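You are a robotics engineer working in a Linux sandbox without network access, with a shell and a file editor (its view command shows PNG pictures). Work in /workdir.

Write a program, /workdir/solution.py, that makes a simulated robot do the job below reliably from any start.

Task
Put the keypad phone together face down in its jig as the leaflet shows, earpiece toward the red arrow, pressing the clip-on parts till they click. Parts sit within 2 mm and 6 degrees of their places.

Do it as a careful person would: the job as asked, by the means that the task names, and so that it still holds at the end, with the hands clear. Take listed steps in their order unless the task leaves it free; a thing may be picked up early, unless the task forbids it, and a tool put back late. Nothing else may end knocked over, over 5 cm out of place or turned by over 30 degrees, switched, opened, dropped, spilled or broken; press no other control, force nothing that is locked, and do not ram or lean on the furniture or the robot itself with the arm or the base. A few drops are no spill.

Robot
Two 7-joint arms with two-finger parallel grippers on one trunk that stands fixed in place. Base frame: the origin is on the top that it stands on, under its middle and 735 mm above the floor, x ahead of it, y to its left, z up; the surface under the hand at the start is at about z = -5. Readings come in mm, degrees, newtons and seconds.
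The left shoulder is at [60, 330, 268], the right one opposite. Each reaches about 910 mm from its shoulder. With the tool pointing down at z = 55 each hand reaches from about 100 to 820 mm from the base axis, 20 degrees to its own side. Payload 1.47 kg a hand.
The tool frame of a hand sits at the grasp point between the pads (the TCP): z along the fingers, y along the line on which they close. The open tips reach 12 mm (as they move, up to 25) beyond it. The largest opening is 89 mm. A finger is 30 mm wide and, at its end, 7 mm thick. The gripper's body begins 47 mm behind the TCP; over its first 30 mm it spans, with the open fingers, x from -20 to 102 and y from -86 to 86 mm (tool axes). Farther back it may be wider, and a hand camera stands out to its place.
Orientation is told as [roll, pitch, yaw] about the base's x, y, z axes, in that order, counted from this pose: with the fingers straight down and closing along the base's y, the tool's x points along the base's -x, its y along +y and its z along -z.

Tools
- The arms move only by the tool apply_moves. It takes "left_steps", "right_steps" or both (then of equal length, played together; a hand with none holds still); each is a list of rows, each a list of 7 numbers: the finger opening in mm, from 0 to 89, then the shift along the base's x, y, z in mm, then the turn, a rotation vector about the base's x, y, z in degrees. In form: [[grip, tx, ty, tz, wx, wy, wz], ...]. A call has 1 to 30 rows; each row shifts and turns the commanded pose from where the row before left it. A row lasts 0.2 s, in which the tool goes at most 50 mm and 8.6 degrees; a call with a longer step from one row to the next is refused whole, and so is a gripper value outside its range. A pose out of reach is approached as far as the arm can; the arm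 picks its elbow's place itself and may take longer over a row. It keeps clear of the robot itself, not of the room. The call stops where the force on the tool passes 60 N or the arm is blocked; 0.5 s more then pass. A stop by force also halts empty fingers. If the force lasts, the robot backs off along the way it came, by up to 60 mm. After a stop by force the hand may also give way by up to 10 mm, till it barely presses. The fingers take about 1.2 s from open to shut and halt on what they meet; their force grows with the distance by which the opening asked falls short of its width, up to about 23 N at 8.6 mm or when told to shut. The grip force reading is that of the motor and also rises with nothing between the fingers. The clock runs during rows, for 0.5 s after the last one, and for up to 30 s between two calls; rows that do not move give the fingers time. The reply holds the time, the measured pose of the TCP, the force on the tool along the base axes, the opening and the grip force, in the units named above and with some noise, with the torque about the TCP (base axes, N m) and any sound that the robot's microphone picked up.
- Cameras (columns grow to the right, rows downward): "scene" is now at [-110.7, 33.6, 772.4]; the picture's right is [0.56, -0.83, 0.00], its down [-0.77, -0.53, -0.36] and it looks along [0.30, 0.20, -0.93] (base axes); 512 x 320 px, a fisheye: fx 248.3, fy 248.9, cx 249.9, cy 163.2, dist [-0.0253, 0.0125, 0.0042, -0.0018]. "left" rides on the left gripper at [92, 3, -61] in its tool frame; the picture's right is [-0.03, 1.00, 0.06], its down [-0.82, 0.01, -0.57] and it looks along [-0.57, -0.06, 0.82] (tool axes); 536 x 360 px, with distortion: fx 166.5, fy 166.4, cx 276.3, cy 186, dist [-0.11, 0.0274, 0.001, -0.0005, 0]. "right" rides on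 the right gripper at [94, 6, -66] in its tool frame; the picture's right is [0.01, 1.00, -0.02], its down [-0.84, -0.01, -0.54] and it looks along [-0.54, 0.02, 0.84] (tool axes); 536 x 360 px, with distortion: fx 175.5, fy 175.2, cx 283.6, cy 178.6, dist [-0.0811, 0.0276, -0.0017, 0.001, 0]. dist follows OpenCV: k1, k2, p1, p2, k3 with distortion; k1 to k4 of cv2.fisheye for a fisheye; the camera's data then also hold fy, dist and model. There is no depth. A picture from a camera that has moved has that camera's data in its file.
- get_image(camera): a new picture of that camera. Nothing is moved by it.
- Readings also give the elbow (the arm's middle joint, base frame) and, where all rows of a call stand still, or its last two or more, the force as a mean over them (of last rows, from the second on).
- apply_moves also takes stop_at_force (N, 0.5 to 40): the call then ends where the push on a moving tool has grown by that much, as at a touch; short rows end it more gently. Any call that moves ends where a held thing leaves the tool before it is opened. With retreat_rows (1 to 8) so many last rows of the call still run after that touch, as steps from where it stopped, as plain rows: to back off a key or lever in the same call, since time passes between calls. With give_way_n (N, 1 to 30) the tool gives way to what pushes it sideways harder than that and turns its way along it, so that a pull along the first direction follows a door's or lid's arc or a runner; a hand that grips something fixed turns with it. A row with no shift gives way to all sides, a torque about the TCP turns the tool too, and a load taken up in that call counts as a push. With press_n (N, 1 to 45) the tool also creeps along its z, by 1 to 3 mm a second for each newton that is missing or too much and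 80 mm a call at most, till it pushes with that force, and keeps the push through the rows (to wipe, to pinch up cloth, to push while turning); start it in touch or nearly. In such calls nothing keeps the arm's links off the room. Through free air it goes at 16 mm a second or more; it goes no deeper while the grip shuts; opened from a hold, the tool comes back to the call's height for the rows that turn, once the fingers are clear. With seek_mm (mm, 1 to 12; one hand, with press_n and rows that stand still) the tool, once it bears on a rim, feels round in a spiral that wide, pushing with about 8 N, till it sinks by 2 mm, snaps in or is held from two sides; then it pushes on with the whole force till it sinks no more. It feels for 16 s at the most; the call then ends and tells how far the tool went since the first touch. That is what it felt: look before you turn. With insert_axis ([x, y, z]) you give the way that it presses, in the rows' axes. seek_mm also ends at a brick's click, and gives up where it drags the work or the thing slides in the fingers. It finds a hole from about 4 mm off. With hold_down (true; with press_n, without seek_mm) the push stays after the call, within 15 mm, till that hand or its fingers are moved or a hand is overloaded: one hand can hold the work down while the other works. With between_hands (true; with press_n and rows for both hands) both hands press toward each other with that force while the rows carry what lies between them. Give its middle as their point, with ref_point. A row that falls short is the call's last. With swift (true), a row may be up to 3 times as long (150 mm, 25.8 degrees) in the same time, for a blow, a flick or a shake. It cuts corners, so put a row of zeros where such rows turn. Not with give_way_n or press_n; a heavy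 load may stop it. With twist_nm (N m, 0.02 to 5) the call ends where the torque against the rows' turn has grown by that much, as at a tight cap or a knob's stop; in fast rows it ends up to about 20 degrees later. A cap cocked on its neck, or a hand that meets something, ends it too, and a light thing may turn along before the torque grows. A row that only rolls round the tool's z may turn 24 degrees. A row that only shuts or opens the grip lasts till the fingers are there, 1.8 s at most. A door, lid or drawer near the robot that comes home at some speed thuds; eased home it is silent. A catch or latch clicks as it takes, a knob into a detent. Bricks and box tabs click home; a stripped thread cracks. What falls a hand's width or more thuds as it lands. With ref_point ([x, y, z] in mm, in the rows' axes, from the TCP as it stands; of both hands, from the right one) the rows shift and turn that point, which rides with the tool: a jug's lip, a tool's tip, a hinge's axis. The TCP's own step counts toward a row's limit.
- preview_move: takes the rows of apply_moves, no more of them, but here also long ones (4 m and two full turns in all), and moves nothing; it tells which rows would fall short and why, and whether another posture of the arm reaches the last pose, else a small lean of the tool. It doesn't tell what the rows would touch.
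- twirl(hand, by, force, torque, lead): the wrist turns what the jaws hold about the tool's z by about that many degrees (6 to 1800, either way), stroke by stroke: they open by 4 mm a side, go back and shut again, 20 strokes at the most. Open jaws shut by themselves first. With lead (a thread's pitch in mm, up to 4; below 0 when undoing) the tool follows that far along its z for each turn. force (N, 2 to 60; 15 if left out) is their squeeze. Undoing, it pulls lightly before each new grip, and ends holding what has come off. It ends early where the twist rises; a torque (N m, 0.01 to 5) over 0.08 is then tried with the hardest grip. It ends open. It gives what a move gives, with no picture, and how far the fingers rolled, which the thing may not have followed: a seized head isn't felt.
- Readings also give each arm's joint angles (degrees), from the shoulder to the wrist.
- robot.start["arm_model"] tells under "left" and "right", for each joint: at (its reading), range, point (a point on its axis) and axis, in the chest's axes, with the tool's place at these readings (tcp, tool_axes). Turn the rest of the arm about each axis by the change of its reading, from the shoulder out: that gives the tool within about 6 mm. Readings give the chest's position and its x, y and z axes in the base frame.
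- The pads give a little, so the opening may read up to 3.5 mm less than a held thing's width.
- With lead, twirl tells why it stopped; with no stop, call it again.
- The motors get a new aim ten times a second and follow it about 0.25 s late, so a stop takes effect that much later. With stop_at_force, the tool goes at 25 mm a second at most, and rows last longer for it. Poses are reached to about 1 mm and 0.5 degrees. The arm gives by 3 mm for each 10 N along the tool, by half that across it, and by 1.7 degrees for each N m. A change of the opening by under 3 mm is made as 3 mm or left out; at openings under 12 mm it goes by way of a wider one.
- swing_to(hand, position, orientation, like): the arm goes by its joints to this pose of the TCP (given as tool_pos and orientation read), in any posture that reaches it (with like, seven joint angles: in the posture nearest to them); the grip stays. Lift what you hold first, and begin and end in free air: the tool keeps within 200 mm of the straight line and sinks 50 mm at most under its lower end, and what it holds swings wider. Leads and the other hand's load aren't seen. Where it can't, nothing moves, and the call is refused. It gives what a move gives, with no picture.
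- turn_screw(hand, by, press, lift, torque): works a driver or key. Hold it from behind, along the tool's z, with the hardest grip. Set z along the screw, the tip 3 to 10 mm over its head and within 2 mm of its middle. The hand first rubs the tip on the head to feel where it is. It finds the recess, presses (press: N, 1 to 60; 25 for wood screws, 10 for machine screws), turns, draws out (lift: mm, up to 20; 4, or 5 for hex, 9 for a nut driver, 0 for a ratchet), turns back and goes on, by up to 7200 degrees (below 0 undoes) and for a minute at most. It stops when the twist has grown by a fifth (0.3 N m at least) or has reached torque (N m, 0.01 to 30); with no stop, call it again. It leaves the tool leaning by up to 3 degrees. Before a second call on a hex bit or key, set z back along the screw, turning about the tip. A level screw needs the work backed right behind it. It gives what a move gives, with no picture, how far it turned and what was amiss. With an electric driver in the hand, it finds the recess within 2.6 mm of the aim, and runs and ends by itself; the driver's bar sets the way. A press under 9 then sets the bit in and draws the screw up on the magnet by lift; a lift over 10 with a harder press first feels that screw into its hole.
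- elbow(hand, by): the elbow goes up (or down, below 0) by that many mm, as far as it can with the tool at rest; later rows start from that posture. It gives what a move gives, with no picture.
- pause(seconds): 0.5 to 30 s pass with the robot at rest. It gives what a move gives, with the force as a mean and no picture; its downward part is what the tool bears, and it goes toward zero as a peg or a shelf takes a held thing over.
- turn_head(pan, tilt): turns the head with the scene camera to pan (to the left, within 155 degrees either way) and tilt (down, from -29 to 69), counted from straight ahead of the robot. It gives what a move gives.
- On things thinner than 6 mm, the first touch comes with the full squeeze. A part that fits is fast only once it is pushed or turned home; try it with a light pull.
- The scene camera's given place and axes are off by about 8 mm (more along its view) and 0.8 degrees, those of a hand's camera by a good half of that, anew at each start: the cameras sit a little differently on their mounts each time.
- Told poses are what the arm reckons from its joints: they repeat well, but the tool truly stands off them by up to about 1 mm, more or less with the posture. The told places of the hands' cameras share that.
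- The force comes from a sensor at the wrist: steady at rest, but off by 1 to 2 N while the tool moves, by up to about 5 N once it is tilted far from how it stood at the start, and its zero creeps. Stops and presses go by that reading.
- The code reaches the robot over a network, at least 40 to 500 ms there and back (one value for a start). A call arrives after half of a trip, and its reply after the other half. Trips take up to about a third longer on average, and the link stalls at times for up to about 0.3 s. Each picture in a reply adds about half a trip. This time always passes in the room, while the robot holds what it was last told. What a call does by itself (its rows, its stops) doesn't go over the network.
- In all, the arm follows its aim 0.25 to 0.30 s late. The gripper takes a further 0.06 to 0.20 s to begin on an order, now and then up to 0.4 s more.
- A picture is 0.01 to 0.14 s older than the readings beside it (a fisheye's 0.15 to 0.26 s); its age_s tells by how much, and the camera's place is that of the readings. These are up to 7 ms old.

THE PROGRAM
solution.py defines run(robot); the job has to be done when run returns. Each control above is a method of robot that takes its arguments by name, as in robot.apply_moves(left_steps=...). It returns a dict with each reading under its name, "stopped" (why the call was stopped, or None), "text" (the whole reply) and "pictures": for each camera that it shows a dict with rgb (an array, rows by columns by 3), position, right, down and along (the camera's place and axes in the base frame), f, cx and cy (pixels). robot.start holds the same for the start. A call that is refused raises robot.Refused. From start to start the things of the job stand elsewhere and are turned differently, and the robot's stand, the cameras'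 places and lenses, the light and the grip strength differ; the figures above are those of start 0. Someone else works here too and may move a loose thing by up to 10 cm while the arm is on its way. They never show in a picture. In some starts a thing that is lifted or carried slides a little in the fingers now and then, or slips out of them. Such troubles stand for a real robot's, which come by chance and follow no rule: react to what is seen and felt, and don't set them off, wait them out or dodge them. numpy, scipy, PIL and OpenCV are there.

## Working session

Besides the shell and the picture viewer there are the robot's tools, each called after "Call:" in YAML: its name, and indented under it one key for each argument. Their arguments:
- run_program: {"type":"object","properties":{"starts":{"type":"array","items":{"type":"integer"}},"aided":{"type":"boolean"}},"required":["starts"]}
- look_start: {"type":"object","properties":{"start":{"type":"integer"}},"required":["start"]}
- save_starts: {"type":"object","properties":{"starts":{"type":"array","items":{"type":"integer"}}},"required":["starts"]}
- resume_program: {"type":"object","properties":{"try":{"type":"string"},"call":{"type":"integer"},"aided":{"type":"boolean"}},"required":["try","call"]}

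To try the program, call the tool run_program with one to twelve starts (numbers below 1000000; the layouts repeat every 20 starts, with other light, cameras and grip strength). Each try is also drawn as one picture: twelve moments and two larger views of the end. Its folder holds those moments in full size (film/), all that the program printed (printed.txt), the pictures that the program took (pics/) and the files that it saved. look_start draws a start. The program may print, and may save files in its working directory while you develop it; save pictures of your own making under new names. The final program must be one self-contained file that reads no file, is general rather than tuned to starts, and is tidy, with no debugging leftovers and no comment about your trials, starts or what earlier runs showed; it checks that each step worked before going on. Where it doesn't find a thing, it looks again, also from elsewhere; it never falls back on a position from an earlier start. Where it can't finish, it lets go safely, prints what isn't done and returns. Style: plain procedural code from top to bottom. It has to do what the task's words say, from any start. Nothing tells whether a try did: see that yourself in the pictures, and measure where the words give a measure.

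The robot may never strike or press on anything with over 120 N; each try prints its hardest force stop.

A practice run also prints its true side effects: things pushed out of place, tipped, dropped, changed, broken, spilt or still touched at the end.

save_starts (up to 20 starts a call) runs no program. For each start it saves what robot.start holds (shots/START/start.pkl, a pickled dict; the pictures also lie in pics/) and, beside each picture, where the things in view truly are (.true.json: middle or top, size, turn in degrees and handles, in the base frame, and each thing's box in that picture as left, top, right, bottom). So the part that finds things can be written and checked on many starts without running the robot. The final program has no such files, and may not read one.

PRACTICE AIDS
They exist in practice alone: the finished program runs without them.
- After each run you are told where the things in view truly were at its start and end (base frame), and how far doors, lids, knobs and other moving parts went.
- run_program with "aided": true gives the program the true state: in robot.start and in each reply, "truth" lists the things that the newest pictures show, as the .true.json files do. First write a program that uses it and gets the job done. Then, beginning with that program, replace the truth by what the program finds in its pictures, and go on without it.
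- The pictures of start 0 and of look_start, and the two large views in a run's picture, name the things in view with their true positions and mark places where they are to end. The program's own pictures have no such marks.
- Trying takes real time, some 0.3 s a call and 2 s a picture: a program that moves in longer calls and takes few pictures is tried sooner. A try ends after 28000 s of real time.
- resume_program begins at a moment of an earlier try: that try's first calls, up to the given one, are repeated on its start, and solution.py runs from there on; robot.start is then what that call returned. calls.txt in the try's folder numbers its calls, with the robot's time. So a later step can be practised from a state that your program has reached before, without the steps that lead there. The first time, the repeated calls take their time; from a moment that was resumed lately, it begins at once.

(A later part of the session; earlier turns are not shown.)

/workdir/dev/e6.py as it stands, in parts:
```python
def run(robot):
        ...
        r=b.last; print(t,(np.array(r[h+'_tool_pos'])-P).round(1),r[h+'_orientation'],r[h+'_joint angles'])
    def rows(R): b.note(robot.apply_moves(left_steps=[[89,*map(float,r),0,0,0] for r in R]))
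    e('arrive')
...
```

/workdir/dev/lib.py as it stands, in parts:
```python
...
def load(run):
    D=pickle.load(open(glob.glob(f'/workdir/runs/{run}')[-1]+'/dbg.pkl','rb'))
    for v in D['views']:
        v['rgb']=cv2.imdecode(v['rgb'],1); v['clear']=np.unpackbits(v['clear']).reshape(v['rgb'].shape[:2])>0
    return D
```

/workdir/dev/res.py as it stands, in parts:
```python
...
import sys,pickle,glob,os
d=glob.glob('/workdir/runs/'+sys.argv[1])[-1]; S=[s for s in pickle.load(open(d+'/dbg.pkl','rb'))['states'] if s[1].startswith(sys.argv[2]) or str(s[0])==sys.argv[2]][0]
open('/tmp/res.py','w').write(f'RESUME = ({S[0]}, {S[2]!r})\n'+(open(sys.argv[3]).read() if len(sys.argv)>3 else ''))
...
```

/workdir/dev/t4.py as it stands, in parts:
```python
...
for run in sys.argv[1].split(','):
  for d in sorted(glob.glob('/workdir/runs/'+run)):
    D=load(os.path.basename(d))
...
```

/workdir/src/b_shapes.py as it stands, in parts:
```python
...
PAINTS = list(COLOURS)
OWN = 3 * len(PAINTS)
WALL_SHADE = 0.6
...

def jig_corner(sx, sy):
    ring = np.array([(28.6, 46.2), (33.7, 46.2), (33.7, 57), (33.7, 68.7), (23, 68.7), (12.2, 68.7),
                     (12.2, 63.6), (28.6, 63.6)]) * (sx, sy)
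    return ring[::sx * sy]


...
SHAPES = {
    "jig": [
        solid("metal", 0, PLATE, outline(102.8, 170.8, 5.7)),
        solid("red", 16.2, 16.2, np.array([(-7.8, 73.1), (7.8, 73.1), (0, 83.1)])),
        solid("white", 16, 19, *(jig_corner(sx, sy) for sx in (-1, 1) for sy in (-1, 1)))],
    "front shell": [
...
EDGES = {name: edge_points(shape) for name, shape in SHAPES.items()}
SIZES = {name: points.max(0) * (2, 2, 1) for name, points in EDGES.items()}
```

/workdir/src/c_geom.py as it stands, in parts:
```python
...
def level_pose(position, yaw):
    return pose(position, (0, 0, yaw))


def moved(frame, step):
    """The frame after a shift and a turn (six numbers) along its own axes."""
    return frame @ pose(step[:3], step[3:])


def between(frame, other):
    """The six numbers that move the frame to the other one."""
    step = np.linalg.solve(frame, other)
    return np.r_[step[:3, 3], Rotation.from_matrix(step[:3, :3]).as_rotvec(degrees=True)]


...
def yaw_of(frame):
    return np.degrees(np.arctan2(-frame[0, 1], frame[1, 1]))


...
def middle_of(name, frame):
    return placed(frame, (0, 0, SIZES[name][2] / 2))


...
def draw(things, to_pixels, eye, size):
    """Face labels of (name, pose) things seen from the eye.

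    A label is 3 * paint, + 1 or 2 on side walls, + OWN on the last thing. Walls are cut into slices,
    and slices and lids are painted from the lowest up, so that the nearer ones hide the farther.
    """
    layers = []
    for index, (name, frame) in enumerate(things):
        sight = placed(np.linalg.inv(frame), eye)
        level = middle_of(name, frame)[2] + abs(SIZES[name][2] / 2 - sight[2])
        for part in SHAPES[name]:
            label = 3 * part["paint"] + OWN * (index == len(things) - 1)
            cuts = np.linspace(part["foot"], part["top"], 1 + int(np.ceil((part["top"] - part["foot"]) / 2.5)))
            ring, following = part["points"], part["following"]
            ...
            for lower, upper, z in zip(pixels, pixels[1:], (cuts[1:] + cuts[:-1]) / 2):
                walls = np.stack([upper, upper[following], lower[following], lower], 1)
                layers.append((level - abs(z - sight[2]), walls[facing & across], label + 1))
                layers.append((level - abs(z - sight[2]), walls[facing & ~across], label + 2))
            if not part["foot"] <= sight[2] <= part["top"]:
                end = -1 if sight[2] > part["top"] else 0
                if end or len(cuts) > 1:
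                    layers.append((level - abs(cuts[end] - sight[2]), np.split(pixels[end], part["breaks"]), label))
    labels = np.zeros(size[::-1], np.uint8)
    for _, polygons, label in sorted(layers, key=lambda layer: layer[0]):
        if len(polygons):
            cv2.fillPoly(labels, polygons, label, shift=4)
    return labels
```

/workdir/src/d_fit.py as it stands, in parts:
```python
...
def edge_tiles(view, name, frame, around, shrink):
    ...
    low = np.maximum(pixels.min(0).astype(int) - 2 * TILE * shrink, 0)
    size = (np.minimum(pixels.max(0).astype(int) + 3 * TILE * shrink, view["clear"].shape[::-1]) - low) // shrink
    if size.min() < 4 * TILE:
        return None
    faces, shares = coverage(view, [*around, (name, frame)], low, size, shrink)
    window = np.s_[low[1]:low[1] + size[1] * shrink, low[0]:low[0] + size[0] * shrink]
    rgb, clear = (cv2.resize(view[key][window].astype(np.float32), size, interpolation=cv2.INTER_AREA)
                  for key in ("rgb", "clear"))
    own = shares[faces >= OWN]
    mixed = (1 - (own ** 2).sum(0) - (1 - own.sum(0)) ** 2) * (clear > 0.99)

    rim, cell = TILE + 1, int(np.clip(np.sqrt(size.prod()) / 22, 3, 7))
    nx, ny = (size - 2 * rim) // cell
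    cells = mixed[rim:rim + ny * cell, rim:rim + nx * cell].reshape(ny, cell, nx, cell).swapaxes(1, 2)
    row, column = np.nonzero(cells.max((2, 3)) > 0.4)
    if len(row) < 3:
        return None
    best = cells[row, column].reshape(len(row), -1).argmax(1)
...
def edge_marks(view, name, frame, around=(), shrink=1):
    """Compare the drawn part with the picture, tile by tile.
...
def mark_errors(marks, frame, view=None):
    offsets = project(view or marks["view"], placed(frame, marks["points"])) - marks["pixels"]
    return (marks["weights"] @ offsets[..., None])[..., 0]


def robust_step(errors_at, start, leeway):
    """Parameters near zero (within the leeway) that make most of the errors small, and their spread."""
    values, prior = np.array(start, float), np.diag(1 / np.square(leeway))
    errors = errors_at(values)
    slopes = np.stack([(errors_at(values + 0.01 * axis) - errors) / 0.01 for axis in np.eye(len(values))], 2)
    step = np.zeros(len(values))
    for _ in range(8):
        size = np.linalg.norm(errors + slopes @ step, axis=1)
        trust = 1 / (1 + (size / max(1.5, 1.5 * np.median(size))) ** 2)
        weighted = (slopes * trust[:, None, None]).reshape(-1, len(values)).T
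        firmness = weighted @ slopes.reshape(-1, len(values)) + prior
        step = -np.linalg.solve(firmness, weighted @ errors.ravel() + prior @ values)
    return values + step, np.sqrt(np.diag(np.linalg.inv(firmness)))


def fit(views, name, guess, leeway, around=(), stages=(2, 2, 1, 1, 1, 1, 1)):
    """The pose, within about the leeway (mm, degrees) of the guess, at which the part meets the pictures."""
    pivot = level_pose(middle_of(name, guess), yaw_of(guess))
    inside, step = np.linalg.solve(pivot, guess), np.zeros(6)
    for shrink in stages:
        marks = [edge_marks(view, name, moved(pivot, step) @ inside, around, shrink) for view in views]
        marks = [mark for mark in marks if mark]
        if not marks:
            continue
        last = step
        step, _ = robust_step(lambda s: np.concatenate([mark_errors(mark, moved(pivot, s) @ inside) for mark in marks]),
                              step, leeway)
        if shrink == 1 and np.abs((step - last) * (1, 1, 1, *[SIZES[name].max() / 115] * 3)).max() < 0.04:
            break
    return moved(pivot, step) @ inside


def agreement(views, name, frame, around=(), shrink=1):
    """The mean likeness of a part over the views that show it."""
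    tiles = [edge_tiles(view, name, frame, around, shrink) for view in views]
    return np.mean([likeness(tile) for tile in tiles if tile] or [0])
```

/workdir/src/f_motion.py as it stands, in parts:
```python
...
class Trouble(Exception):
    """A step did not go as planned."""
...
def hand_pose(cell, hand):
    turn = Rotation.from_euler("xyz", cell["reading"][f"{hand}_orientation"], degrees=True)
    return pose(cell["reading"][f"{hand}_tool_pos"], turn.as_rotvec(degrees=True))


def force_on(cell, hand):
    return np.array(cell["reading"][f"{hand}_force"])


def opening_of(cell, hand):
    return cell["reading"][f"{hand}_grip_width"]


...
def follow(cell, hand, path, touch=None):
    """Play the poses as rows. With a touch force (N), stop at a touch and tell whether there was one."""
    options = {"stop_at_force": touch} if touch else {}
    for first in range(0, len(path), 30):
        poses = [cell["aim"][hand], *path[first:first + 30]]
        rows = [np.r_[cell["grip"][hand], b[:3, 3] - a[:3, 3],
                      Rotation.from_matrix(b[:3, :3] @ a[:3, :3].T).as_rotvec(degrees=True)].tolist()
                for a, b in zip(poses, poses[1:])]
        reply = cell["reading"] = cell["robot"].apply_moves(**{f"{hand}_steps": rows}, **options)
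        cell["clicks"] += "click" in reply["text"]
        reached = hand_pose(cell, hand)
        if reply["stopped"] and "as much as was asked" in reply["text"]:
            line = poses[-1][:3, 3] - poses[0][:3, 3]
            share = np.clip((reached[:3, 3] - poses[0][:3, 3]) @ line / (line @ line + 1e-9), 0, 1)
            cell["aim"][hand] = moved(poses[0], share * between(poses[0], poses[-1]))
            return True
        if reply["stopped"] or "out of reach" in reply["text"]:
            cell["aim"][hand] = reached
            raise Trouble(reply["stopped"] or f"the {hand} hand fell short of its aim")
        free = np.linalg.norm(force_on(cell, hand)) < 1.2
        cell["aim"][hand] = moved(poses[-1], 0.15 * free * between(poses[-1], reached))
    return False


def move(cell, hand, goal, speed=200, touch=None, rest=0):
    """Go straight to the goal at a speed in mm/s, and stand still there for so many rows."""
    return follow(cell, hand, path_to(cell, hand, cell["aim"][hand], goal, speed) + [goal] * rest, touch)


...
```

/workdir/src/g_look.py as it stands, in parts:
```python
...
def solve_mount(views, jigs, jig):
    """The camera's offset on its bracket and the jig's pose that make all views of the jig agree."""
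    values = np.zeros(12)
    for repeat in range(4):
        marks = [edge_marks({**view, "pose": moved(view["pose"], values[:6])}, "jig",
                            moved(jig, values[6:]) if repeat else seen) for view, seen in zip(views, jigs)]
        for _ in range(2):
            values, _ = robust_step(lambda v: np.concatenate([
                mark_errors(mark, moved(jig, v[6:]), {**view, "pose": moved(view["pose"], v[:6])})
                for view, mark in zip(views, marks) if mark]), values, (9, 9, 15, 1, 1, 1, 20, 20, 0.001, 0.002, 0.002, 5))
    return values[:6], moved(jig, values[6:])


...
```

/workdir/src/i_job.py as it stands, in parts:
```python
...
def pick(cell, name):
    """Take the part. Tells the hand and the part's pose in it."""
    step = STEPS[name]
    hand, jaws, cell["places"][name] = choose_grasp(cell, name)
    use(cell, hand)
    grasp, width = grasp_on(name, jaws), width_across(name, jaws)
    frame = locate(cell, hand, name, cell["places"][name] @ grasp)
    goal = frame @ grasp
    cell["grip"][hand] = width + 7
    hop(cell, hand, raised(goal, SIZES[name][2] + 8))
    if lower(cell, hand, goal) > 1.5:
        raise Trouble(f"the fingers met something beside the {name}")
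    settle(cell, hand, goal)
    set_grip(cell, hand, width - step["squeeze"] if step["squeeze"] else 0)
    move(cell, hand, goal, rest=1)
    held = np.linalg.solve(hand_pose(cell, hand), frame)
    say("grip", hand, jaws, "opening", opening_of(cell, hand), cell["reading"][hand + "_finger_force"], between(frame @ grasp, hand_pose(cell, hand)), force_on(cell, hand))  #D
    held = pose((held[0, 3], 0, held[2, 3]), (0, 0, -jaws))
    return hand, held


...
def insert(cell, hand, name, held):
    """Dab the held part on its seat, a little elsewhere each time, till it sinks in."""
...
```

View /workdir/pics/a.png

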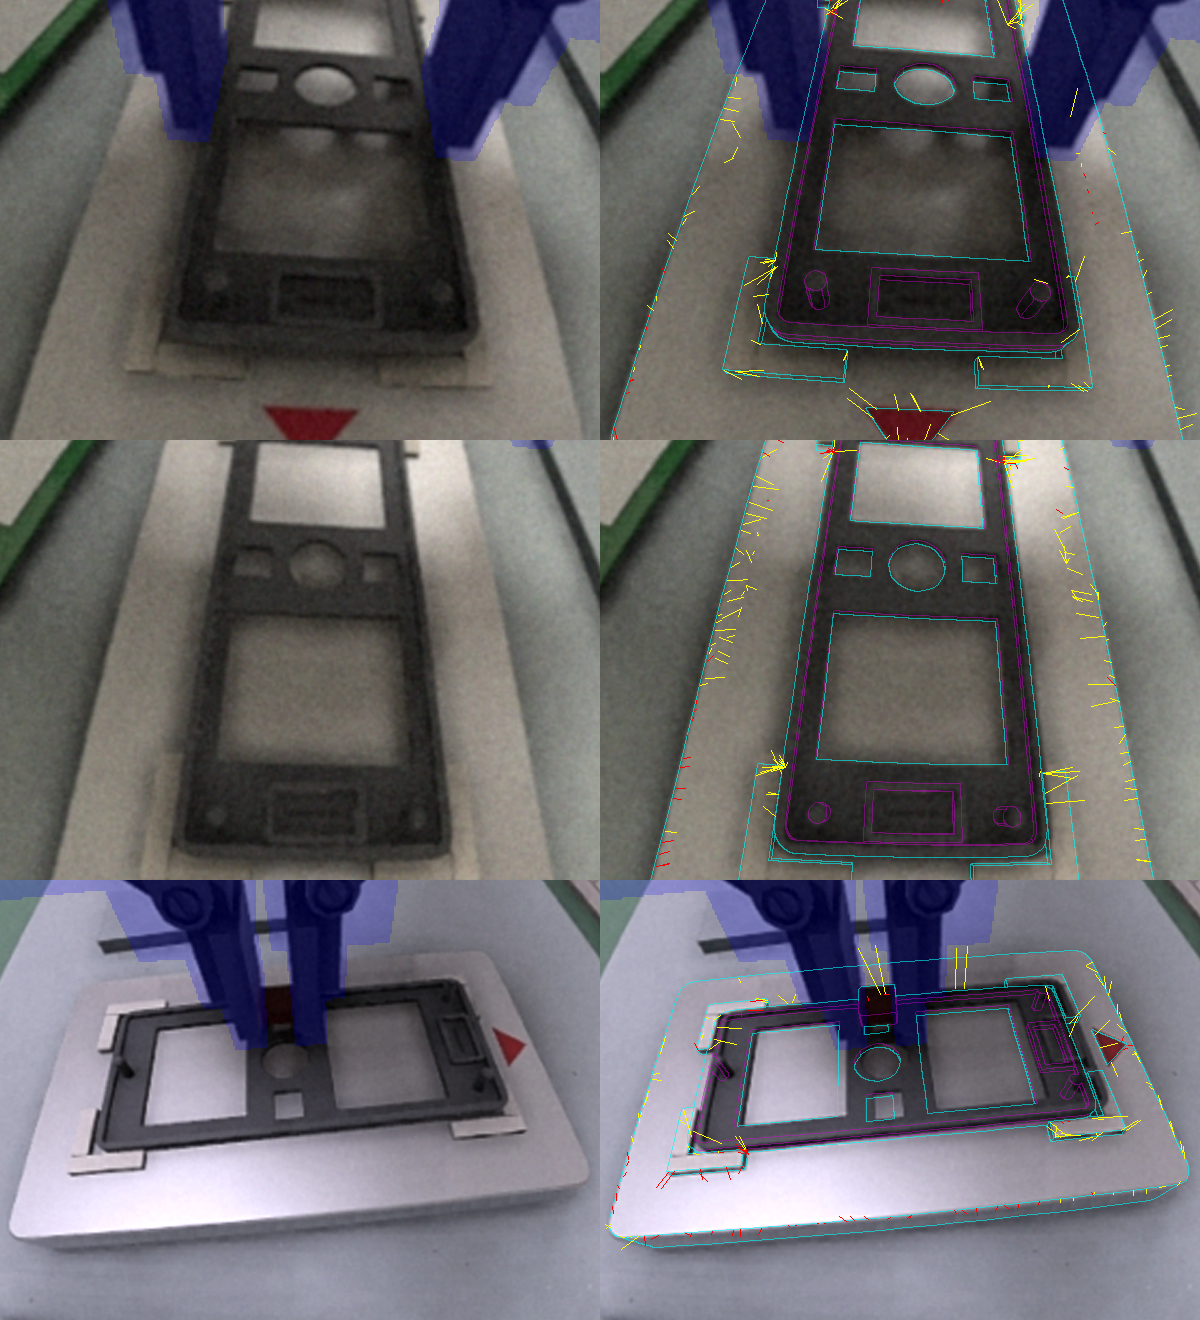

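```bash
cd /workdir && cat > dev/lg.py <<'EOF'
# lg.py RUN first last : compact call log
import sys,pickle,glob,numpy as np
np.set_printoptions(precision=1,suppress=True,linewidth=200)
D=pickle.load(open(glob.glob('/workdir/runs/'+sys.argv[1])[-1]+'/dbg.pkl','rb')); last=None
for n,name,kw,r in D['log']:
    h='left' if 'left_steps' in kw else 'right'
    if int(sys.argv[2])<=n<=int(sys.argv[3]) and name=='apply_moves':
        R=np.array(kw[h+'_steps'])
        print(n,h[0],len(R),'g%.0f'%R[0,0],'cmd',R[:,1:4].sum(0),'got',np.subtract(r[h+'_tool_pos'],last[h+'_tool_pos']),'z',r[h+'_tool_pos'][2],'F',np.array(r[h+'_force']),'w',r[h+'_grip_width'],r[h+'_finger_force'],kw.get('stop_at_force',''),(r['stopped'] or '')[:int(sys.argv[4]) if len(sys.argv)>4 else 20])
    last=r
EOF
python3 dev/lg.py 012_start21 86 106 | sed 's/  */ /g'; python3 dev/lg.py 012_start21 99 99 400;  python3 dev/lg.py 012_start21 205 210 200 | sed 's/  */ /g'; python3 -c "
import pickle
D=pickle.load(open('runs/012_start21/dbg.pkl','rb')); print(D['log'][-1][3]['text'][:600]); print(D['truth']['green call key'])"
```

```text
86 r 4 g63 cmd [ 0.1 -0.1 -16.2] got [ 0.3 0. -16.7] z 51.0 F [ 0. -0.5 0. ] w 62.3 0.1 
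87 r 8 g63 cmd [ 0. -0.1 -18.4] got [ 0.1 -0.2 -18.4] z 32.6 F [-0.1 -0.3 0. ] w 62.3 0.0 4 
88 r 4 g63 cmd [-0. -0.1 0.1] got [0.2 0. 0. ] z 32.6 F [-0.2 -0.4 -0.1] w 62.3 0.0 
89 r 4 g63 cmd [-0. -0.1 0.1] got [-0.4 -0.2 0. ] z 32.6 F [ 0. -0.6 -0.4] w 62.3 0.1 
90 r 4 g63 cmd [ 0. -0.1 0.1] got [ 0.1 -0.1 0.7] z 33.3 F [-0.1 -0.6 0. ] w 62.6 0.0 
91 r 1 g0 cmd [0. 0. 0.] got [-0.1 0.1 0.1] z 33.4 F [-0.1 -0.4 0.1] w 56.0 26.5 
92 r 2 g0 cmd [ 0. -0.1 -0. ] got [0. 0.1 0. ] z 33.4 F [ 0.1 -0.4 0.2] w 56.0 26.3 
93 r 3 g0 cmd [ 0. 0. 17.9] got [ 0.4 -0.7 17.5] z 50.9 F [-0.2 -0.7 -0.4] w 56.0 27.3 
99 r 11 g0 cmd [-0.1 -0.  -6.5] got [ 0.5  0.4 -1.5] z 43.8 F [-0.2 -0.6  1. ] w 56.0 26.8 2.5 stopped in row 7 (right hand): the force on the tool changed by as much as was asked; the commanded pose now lies on the row's line, as far along as the tool got
205 l 4 g19 cmd [-0. -0. -0.] got [-0.1 0.1 -0.1] z 40.7 F [-0.1 -0.2 0.3] w 18.5 0.1 
206 l 1 g0 cmd [0. 0. 0.] got [0. 0. 0.] z 40.7 F [-0.1 -0.3 0.6] w 11.9 27.7 
207 l 2 g0 cmd [-0. -0.1 -0.1] got [0. 0. 0.] z 40.7 F [-0.4 -0.2 0.6] w 11.9 27.8 
208 l 3 g0 cmd [ 0. 0. 22.3] got [-0.5 0.2 22.3] z 63.0 F [-0.3 -0.3 0.1] w 11.9 28.1 
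time_s: 339.4
left_tool_pos: [317.9, -58.5, 62.5]
left_orientation: [0.0, -0.2, 95.4]
left_force: [0.2, -0.2, 0.0]
left_torque: [0.02, 0.05, 0.01]
left_grip_width: 0.0
left_finger_force: 22.5
left_joint angles: [51.9, 14.6, 4.5, 128.9, -2.1, 36.7, -26.7]
left_elbow: [134.0, 229.0, 537.9]
right_tool_pos: [410.2, -260.3, 329.1]
right_orientation: [0.1, 0.2, -90.0]
right_force: [-0.5, -0.7, -0.5]
right_torque: [0.11, -0.05, 0.01]
right_grip_width: 0.0
right_finger_force: 18.0
right_joint angles: [22.7, -24.1, -9.2, 123.5, -3.7, 80.3, -75.1]
right_elbow: [-4.1, -366.0, 556.8]
left joints allow a t
{'name': 'green call key', 'centre': [317.0, -59.0, 26.0], 'size': [13.0, 12.0, 8.0], 'yaw': -85.0, 'tilt': 1, 'foot_top_z': [22.0, 30.0]}Traceback (most recent call last):
  File "/workdir/dev/lg.py", line 9, in <module>
    print(n,h[0],len(R),'g%.0f'%R[0,0],'cmd',R[:,1:4].sum(0),'got',np.subtract(r[h+'_tool_pos'],last[h+'_tool_pos']),'z',r[h+'_tool_pos'][2],'F',np.array(r[h+'_force']),'w',r[h+'_grip_width'],r[h+'_finger_force'],kw.get('stop_at_force',''),(r['stopped'] or '')[:int(sys.argv[4]) if len(sys.argv)>4 else 20])
                                                                                                ~~~~^^^^^^^^^^^^^^^
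KeyError: 'right_tool_pos'
Traceback (most recent call last):
  File "/workdir/dev/lg.py", line 9, in <module>
    print(n,h[0],len(R),'g%.0f'%R[0,0],'cmd',R[:,1:4].sum(0),'got',np.subtract(r[h+'_tool_pos'],last[h+'_tool_pos']),'z',r[h+'_tool_pos'][2],'F',np.array(r[h+'_force']),'w',r[h+'_grip_width'],r[h+'_finger_force'],kw.get('stop_at_force',''),(r['stopped'] or '')[:int(sys.argv[4]) if len(sys.argv)>4 else 20])
                                                                                                ~~~~^^^^^^^^^^^^^^^
KeyError: 'left_tool_pos'
```

View /workdir/runs/012_start21/film.png

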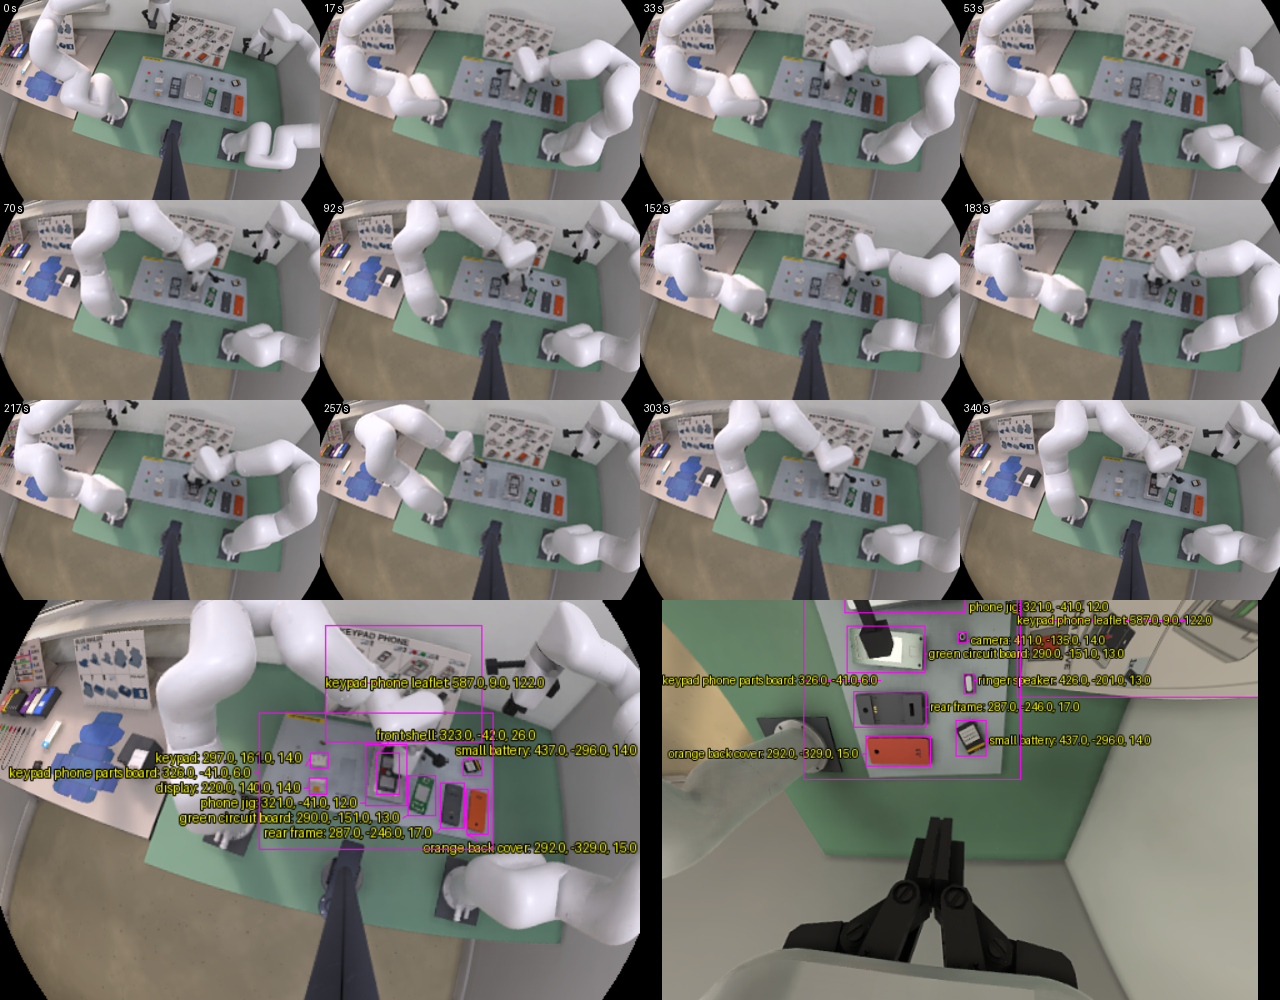

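```bash
cd /workdir && sed -i "s/^    last=r/    if 'left_tool_pos' in r: last=r/" dev/lg.py && python3 dev/lg.py 012_start21 93 106 | sed 's/  */ /g'; python3 dev/lg.py 012_start21 151 160 | sed 's/  */ /g';  python3 -c "
import pickle
D=pickle.load(open('runs/012_start21/dbg.pkl','rb')); print(D['log'][-1][3]['text'][580:]); print(D['log'][-2][3])"
```

```text
93 r 3 g0 cmd [ 0. 0. 17.9] got [ 0.4 -0.7 17.5] z 50.9 F [-0.2 -0.7 -0.4] w 56.0 27.3 
95 r 23 g0 cmd [ 40.3 -101.4 0.1] got [ 40.6 -100.8 0.2] z 51.1 F [ 0. -0.2 -0.3] w 56.0 26.3 
96 r 2 g0 cmd [-0.1 -0.1 -3.4] got [ 0.2 0.2 -3.3] z 47.8 F [-0.2 -0.6 -0.3] w 56.0 27.0 4 
98 r 3 g0 cmd [ 0.1 -0.5 -2.2] got [ 0.4 -0.8 -2.5] z 45.3 F [-0.2 -0.4 -0.3] w 56.0 26.6 
99 r 11 g0 cmd [-0.1 -0. -6.5] got [ 0.5 0.4 -1.5] z 43.8 F [-0.2 -0.6 1. ] w 56.0 26.8 2.5 stopped in row 7 (ri
101 r 3 g0 cmd [-0.1 -0. 1.6] got [-0.8 -0.5 1.5] z 45.3 F [ 0. -0.4 -0.6] w 56.0 26.8 
102 r 11 g0 cmd [-0.1 -0. -6.5] got [ 0.4 0.4 -0.9] z 44.4 F [-0.3 -1. 0.6] w 56.0 26.7 2.5 stopped in row 5 (ri
103 r 3 g0 cmd [-0.6 -0.1 1.1] got [-0.8 -0.2 0.8] z 45.2 F [-0.2 -0.8 0. ] w 56.0 26.9 
104 r 11 g0 cmd [-0.1 -0.1 -6.5] got [ 0.2 0.3 -0.9] z 44.3 F [-0.3 -0.9 0.7] w 56.0 26.8 2.5 stopped in row 5 (ri
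105 r 3 g0 cmd [0.9 0. 1.2] got [ 0.3 -0.3 1.1] z 45.4 F [-0.3 -0.4 0. ] w 56.0 26.7 
106 r 11 g0 cmd [-0. -0. -6.5] got [ 0.4 0. -1.2] z 44.2 F [-0.4 -0.7 0.7] w 56.0 26.4 2.5 stopped in row 5 (ri
151 l 2 g0 cmd [-0.1 0.1 -0. ] got [0. 0. 0.] z 40.3 F [ 0.1 -0.4 -0.2] w 11.9 27.3 
152 l 3 g0 cmd [ 0. 0. 22.6] got [-0.6 0.4 22.4] z 62.7 F [-0.2 -0.4 0. ] w 11.9 27.7 
154 l 11 g0 cmd [ -9.1 -260.2 0. ] got [ -9. -260.7 -0.3] z 62.4 F [ 0.2 -0.3 0.3] w 11.9 28.6 
155 l 4 g0 cmd [ 0. 0.1 -8.9] got [ 0.5 0.1 -8.1] z 54.3 F [-0.1 -0.4 0. ] w 11.9 27.7 4 
157 l 3 g0 cmd [-1.7 -0.1 -2.1] got [-1.2 -0.6 -2.2] z 52.1 F [-0.2 -0.3 0. ] w 11.9 27.7 
158 l 10 g0 cmd [-0.1 0.1 -5.5] got [-0.1 0.1 -0.5] z 51.6 F [-0.1 -0.1 0.5] w 11.9 27.3 2.5 stopped in row 5 (le
160 l 3 g0 cmd [-0. 0.2 0.1] got [-0.1 0.2 0.1] z 51.7 F [ 0. -0.4 0.2] w 11.9 28.1 
eft joints allow a turn about the tool's z of: [190.0, -240.0]
chest position: [0.1, -0.0, 268.1]
chest axes: [[1.0, 0.0, 0.0], [0.0, 1.0, 0.0], [0.0, 0.0, 1.0]]
head pan, tilt: [17.6, 68.8]
stopped in row 13 (left hand): the held thing left the tool; the commanded pose is now the measured one
{'stopped': None, 'text': 'taken', 'taken': ''}
```

```bash
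cd /workdir && python3 - <<'EOF'
s=open('src/c_geom.py').read()
s=s.replace('''    A label is 3 * paint, + 1 or 2 on side walls, + OWN on the last thing. Walls are cut into slices,
    and slices and lids are painted from the lowest up, so that the nearer ones hide the farther.
''','''    A label is 3 * paint, + 1 or 2 on side walls, + OWN on the last thing; it is HIDDEN where others cover
    that thing. Walls are cut into slices, and slices and lids are painted from the lowest up.
''')
s=s.replace('''    labels = np.zeros(size[::-1], np.uint8)
    for _, polygons, label in sorted(layers, key=lambda layer: layer[0]):
        if len(polygons):
            cv2.fillPoly(labels, polygons, label, shift=4)
    return labels
''','''    labels, own = np.zeros((2, *size[::-1]), np.uint8)
    for _, polygons, label in sorted(layers, key=lambda layer: layer[0]):
        if len(polygons):
            cv2.fillPoly(labels, polygons, label, shift=4)
            if label >= OWN and len(things) > 1:
                cv2.fillPoly(own, polygons, OWN, shift=4)
    labels[labels < own] = HIDDEN
    return labels
''')
open('src/c_geom.py','w').write(s)
s=open('src/b_shapes.py').read()
s=s.replace("OWN = 3 * len(PAINTS)","HIDDEN, OWN = 1, 3 * len(PAINTS)")
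s=s.replace('''def jig_corner''','''def top_points(shape):
    """Points all over the tops of a shape, 4 mm apart."""
    points = []
    for part in shape:
        inside = np.zeros((200, 200), np.uint8)
        cv2.fillPoly(inside, np.split(np.round(part["points"] + 100).astype(np.int32), part["breaks"]), 1)
        points.append(np.insert(np.argwhere(cv2.erode(inside, None)[::4, ::4].T) * 4.0 - 100, 2, part["top"], 1))
    return np.concatenate(points)


def jig_corner''')
s+='''SURFACES = {name: np.concatenate([EDGES[name], top_points(shape)]) for name, shape in SHAPES.items()}
'''
open('src/b_shapes.py','w').write(s)
s=open('src/d_fit.py').read()
s=s.replace('''    own = shares[faces >= OWN]
''','''    own, clear = shares[faces >= OWN], clear - 0.5 * shares[faces == HIDDEN].sum(0)
''')
a=s.index("def fit("); b=s.index("def agreement")
s=s[:a]+'''def fit(views, name, guess, leeway, around=(), stages=(2, 2, 1, 1, 1, 1, 1), riders=()):
    """The pose, within about the leeway (mm, degrees) of the guess, at which a thing meets the pictures.

    The things around it stay where they are; the riders move with it, and their edges count too.
    """
    pivot, step = level_pose(middle_of(name, guess), yaw_of(guess)), np.zeros(6)
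    group = {member: np.linalg.solve(pivot, frame) for member, frame in [(name, guess), *riders]}
    for shrink in stages:
        poses = {member: moved(pivot, step) @ inside for member, inside in group.items()}
        marks = [(edge_marks(view, member, poses[member], [*around, *others(poses, member)], shrink), group[member])
                 for view in views for member in group]
        marks = [pair for pair in marks if pair[0]]
        if not marks:
            continue
        last, step = step, robust_step(
            lambda s: np.concatenate([mark_errors(mark, moved(pivot, s) @ inside) for mark, inside in marks]),
            step, leeway)
        if shrink == 1 and np.abs((step - last) * (1, 1, 1, *[SIZES[name].max() / 115] * 3)).max() < 0.04:
            break
    return moved(pivot, step) @ group[name]


def others(poses, name):
    return [pair for pair in poses.items() if pair[0] != name]


'''+s[b:]
s=s.replace("make most of the errors small, and their spread.","make most of the errors small.").replace("return values + step, np.sqrt(np.diag(np.linalg.inv(firmness)))","return values + step")
open('src/d_fit.py','w').write(s)
s=open('src/g_look.py').read()
s=s.replace("values, _ = robust_step","values = robust_step")
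open('src/g_look.py','w').write(s)
s=open('src/f_motion.py').read()
a=s.index("        reached = hand_pose(cell, hand)\n"); b=s.index("def move(")
s=s[:a]+'''        aim, reached = poses[-1], hand_pose(cell, hand)
        touched = bool(reply["stopped"]) and "as much as was asked" in reply["text"]
        if touched:
            line = aim[:3, 3] - poses[0][:3, 3]
            share = np.clip((reached[:3, 3] - poses[0][:3, 3]) @ line / (line @ line + 1e-9), 0, 1)
            aim = moved(poses[0], share * between(poses[0], aim))
        elif reply["stopped"] or "out of reach" in reply["text"]:
            cell["aim"][hand] = reached
            raise Trouble(reply["stopped"] or f"the {hand} hand fell short of its aim")
        # The joints have play: gentle descents show by how much the arm misses its aim.
        gentle = bool(touch) and np.linalg.norm(force_on(cell, hand) - before) < 3 > before[2]
        cell["aim"][hand] = moved(aim, 0.5 * gentle * between(aim, reached))
        if touched:
            return True
    return False


'''+s[b:]
s=s.replace('''    options = {"stop_at_force": touch} if touch else {}
''','''    options, before = {"stop_at_force": touch} if touch else {}, force_on(cell, hand)
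''')
open('src/f_motion.py','w').write(s)
EOF
python3 -c "
exec(open('dev/lib.py').read())
D=load('012_start21'); ims=[]
J=D['views'][33]['scene'][0][1]
for i in (31,32,33,34,38,39,41):
    v=D['views'][i]; S=v['scene']; t=time.time()
    j=fit([v],'jig',J,(1,1,.001,.001,.001,1),S[1:],(2,1,1,1)); 
    s=fit([v],'front shell',S[1][1],(2,2,.5,.5,.5,1),[('jig',j)]+S[2:],(2,2,1,1,1))
    print(i,between(J,j)[[0,1,5]],round(agreement([v],'jig',j,S[1:]),2),between(j,s),round(agreement([v],'front shell',s,[('jig',j)]+S[2:]),2),round(time.time()-t,1))
"
```

```text
31 [ 0.43 -0.15  0.26] 0.86 [-0.91  0.83 23.03  0.32 -0.15  0.42] 0.62 0.2
32 [ 0.46 -0.29  0.17] 0.8 [-0.49  1.89 19.11  0.62  0.11 -0.03] 0.68 0.2
33 [ 0.18 -0.19  0.16] 0.79 [-0.47  1.22 19.36  0.19 -0.14 -0.02] 0.61 0.2
34 [-0.09 -0.51  0.15] 0.87 [ 0.17  1.49 17.31  1.55  0.09  0.05] 0.82 0.2
38 [-0.17 -0.21  0.38] 0.77 [-0.02  1.89 18.    1.22 -0.23  0.19] 0.92 0.2
39 [-0.13 -0.27  0.39] 0.72 [ 0.01  2.01 18.2   1.21 -0.09  0.21] 0.91 0.2
41 [-0.04 -0.07  0.51] 0.87 [ 0.47  1.83 17.83  1.27 -0.25 -0.  ] 0.97 0.2
```

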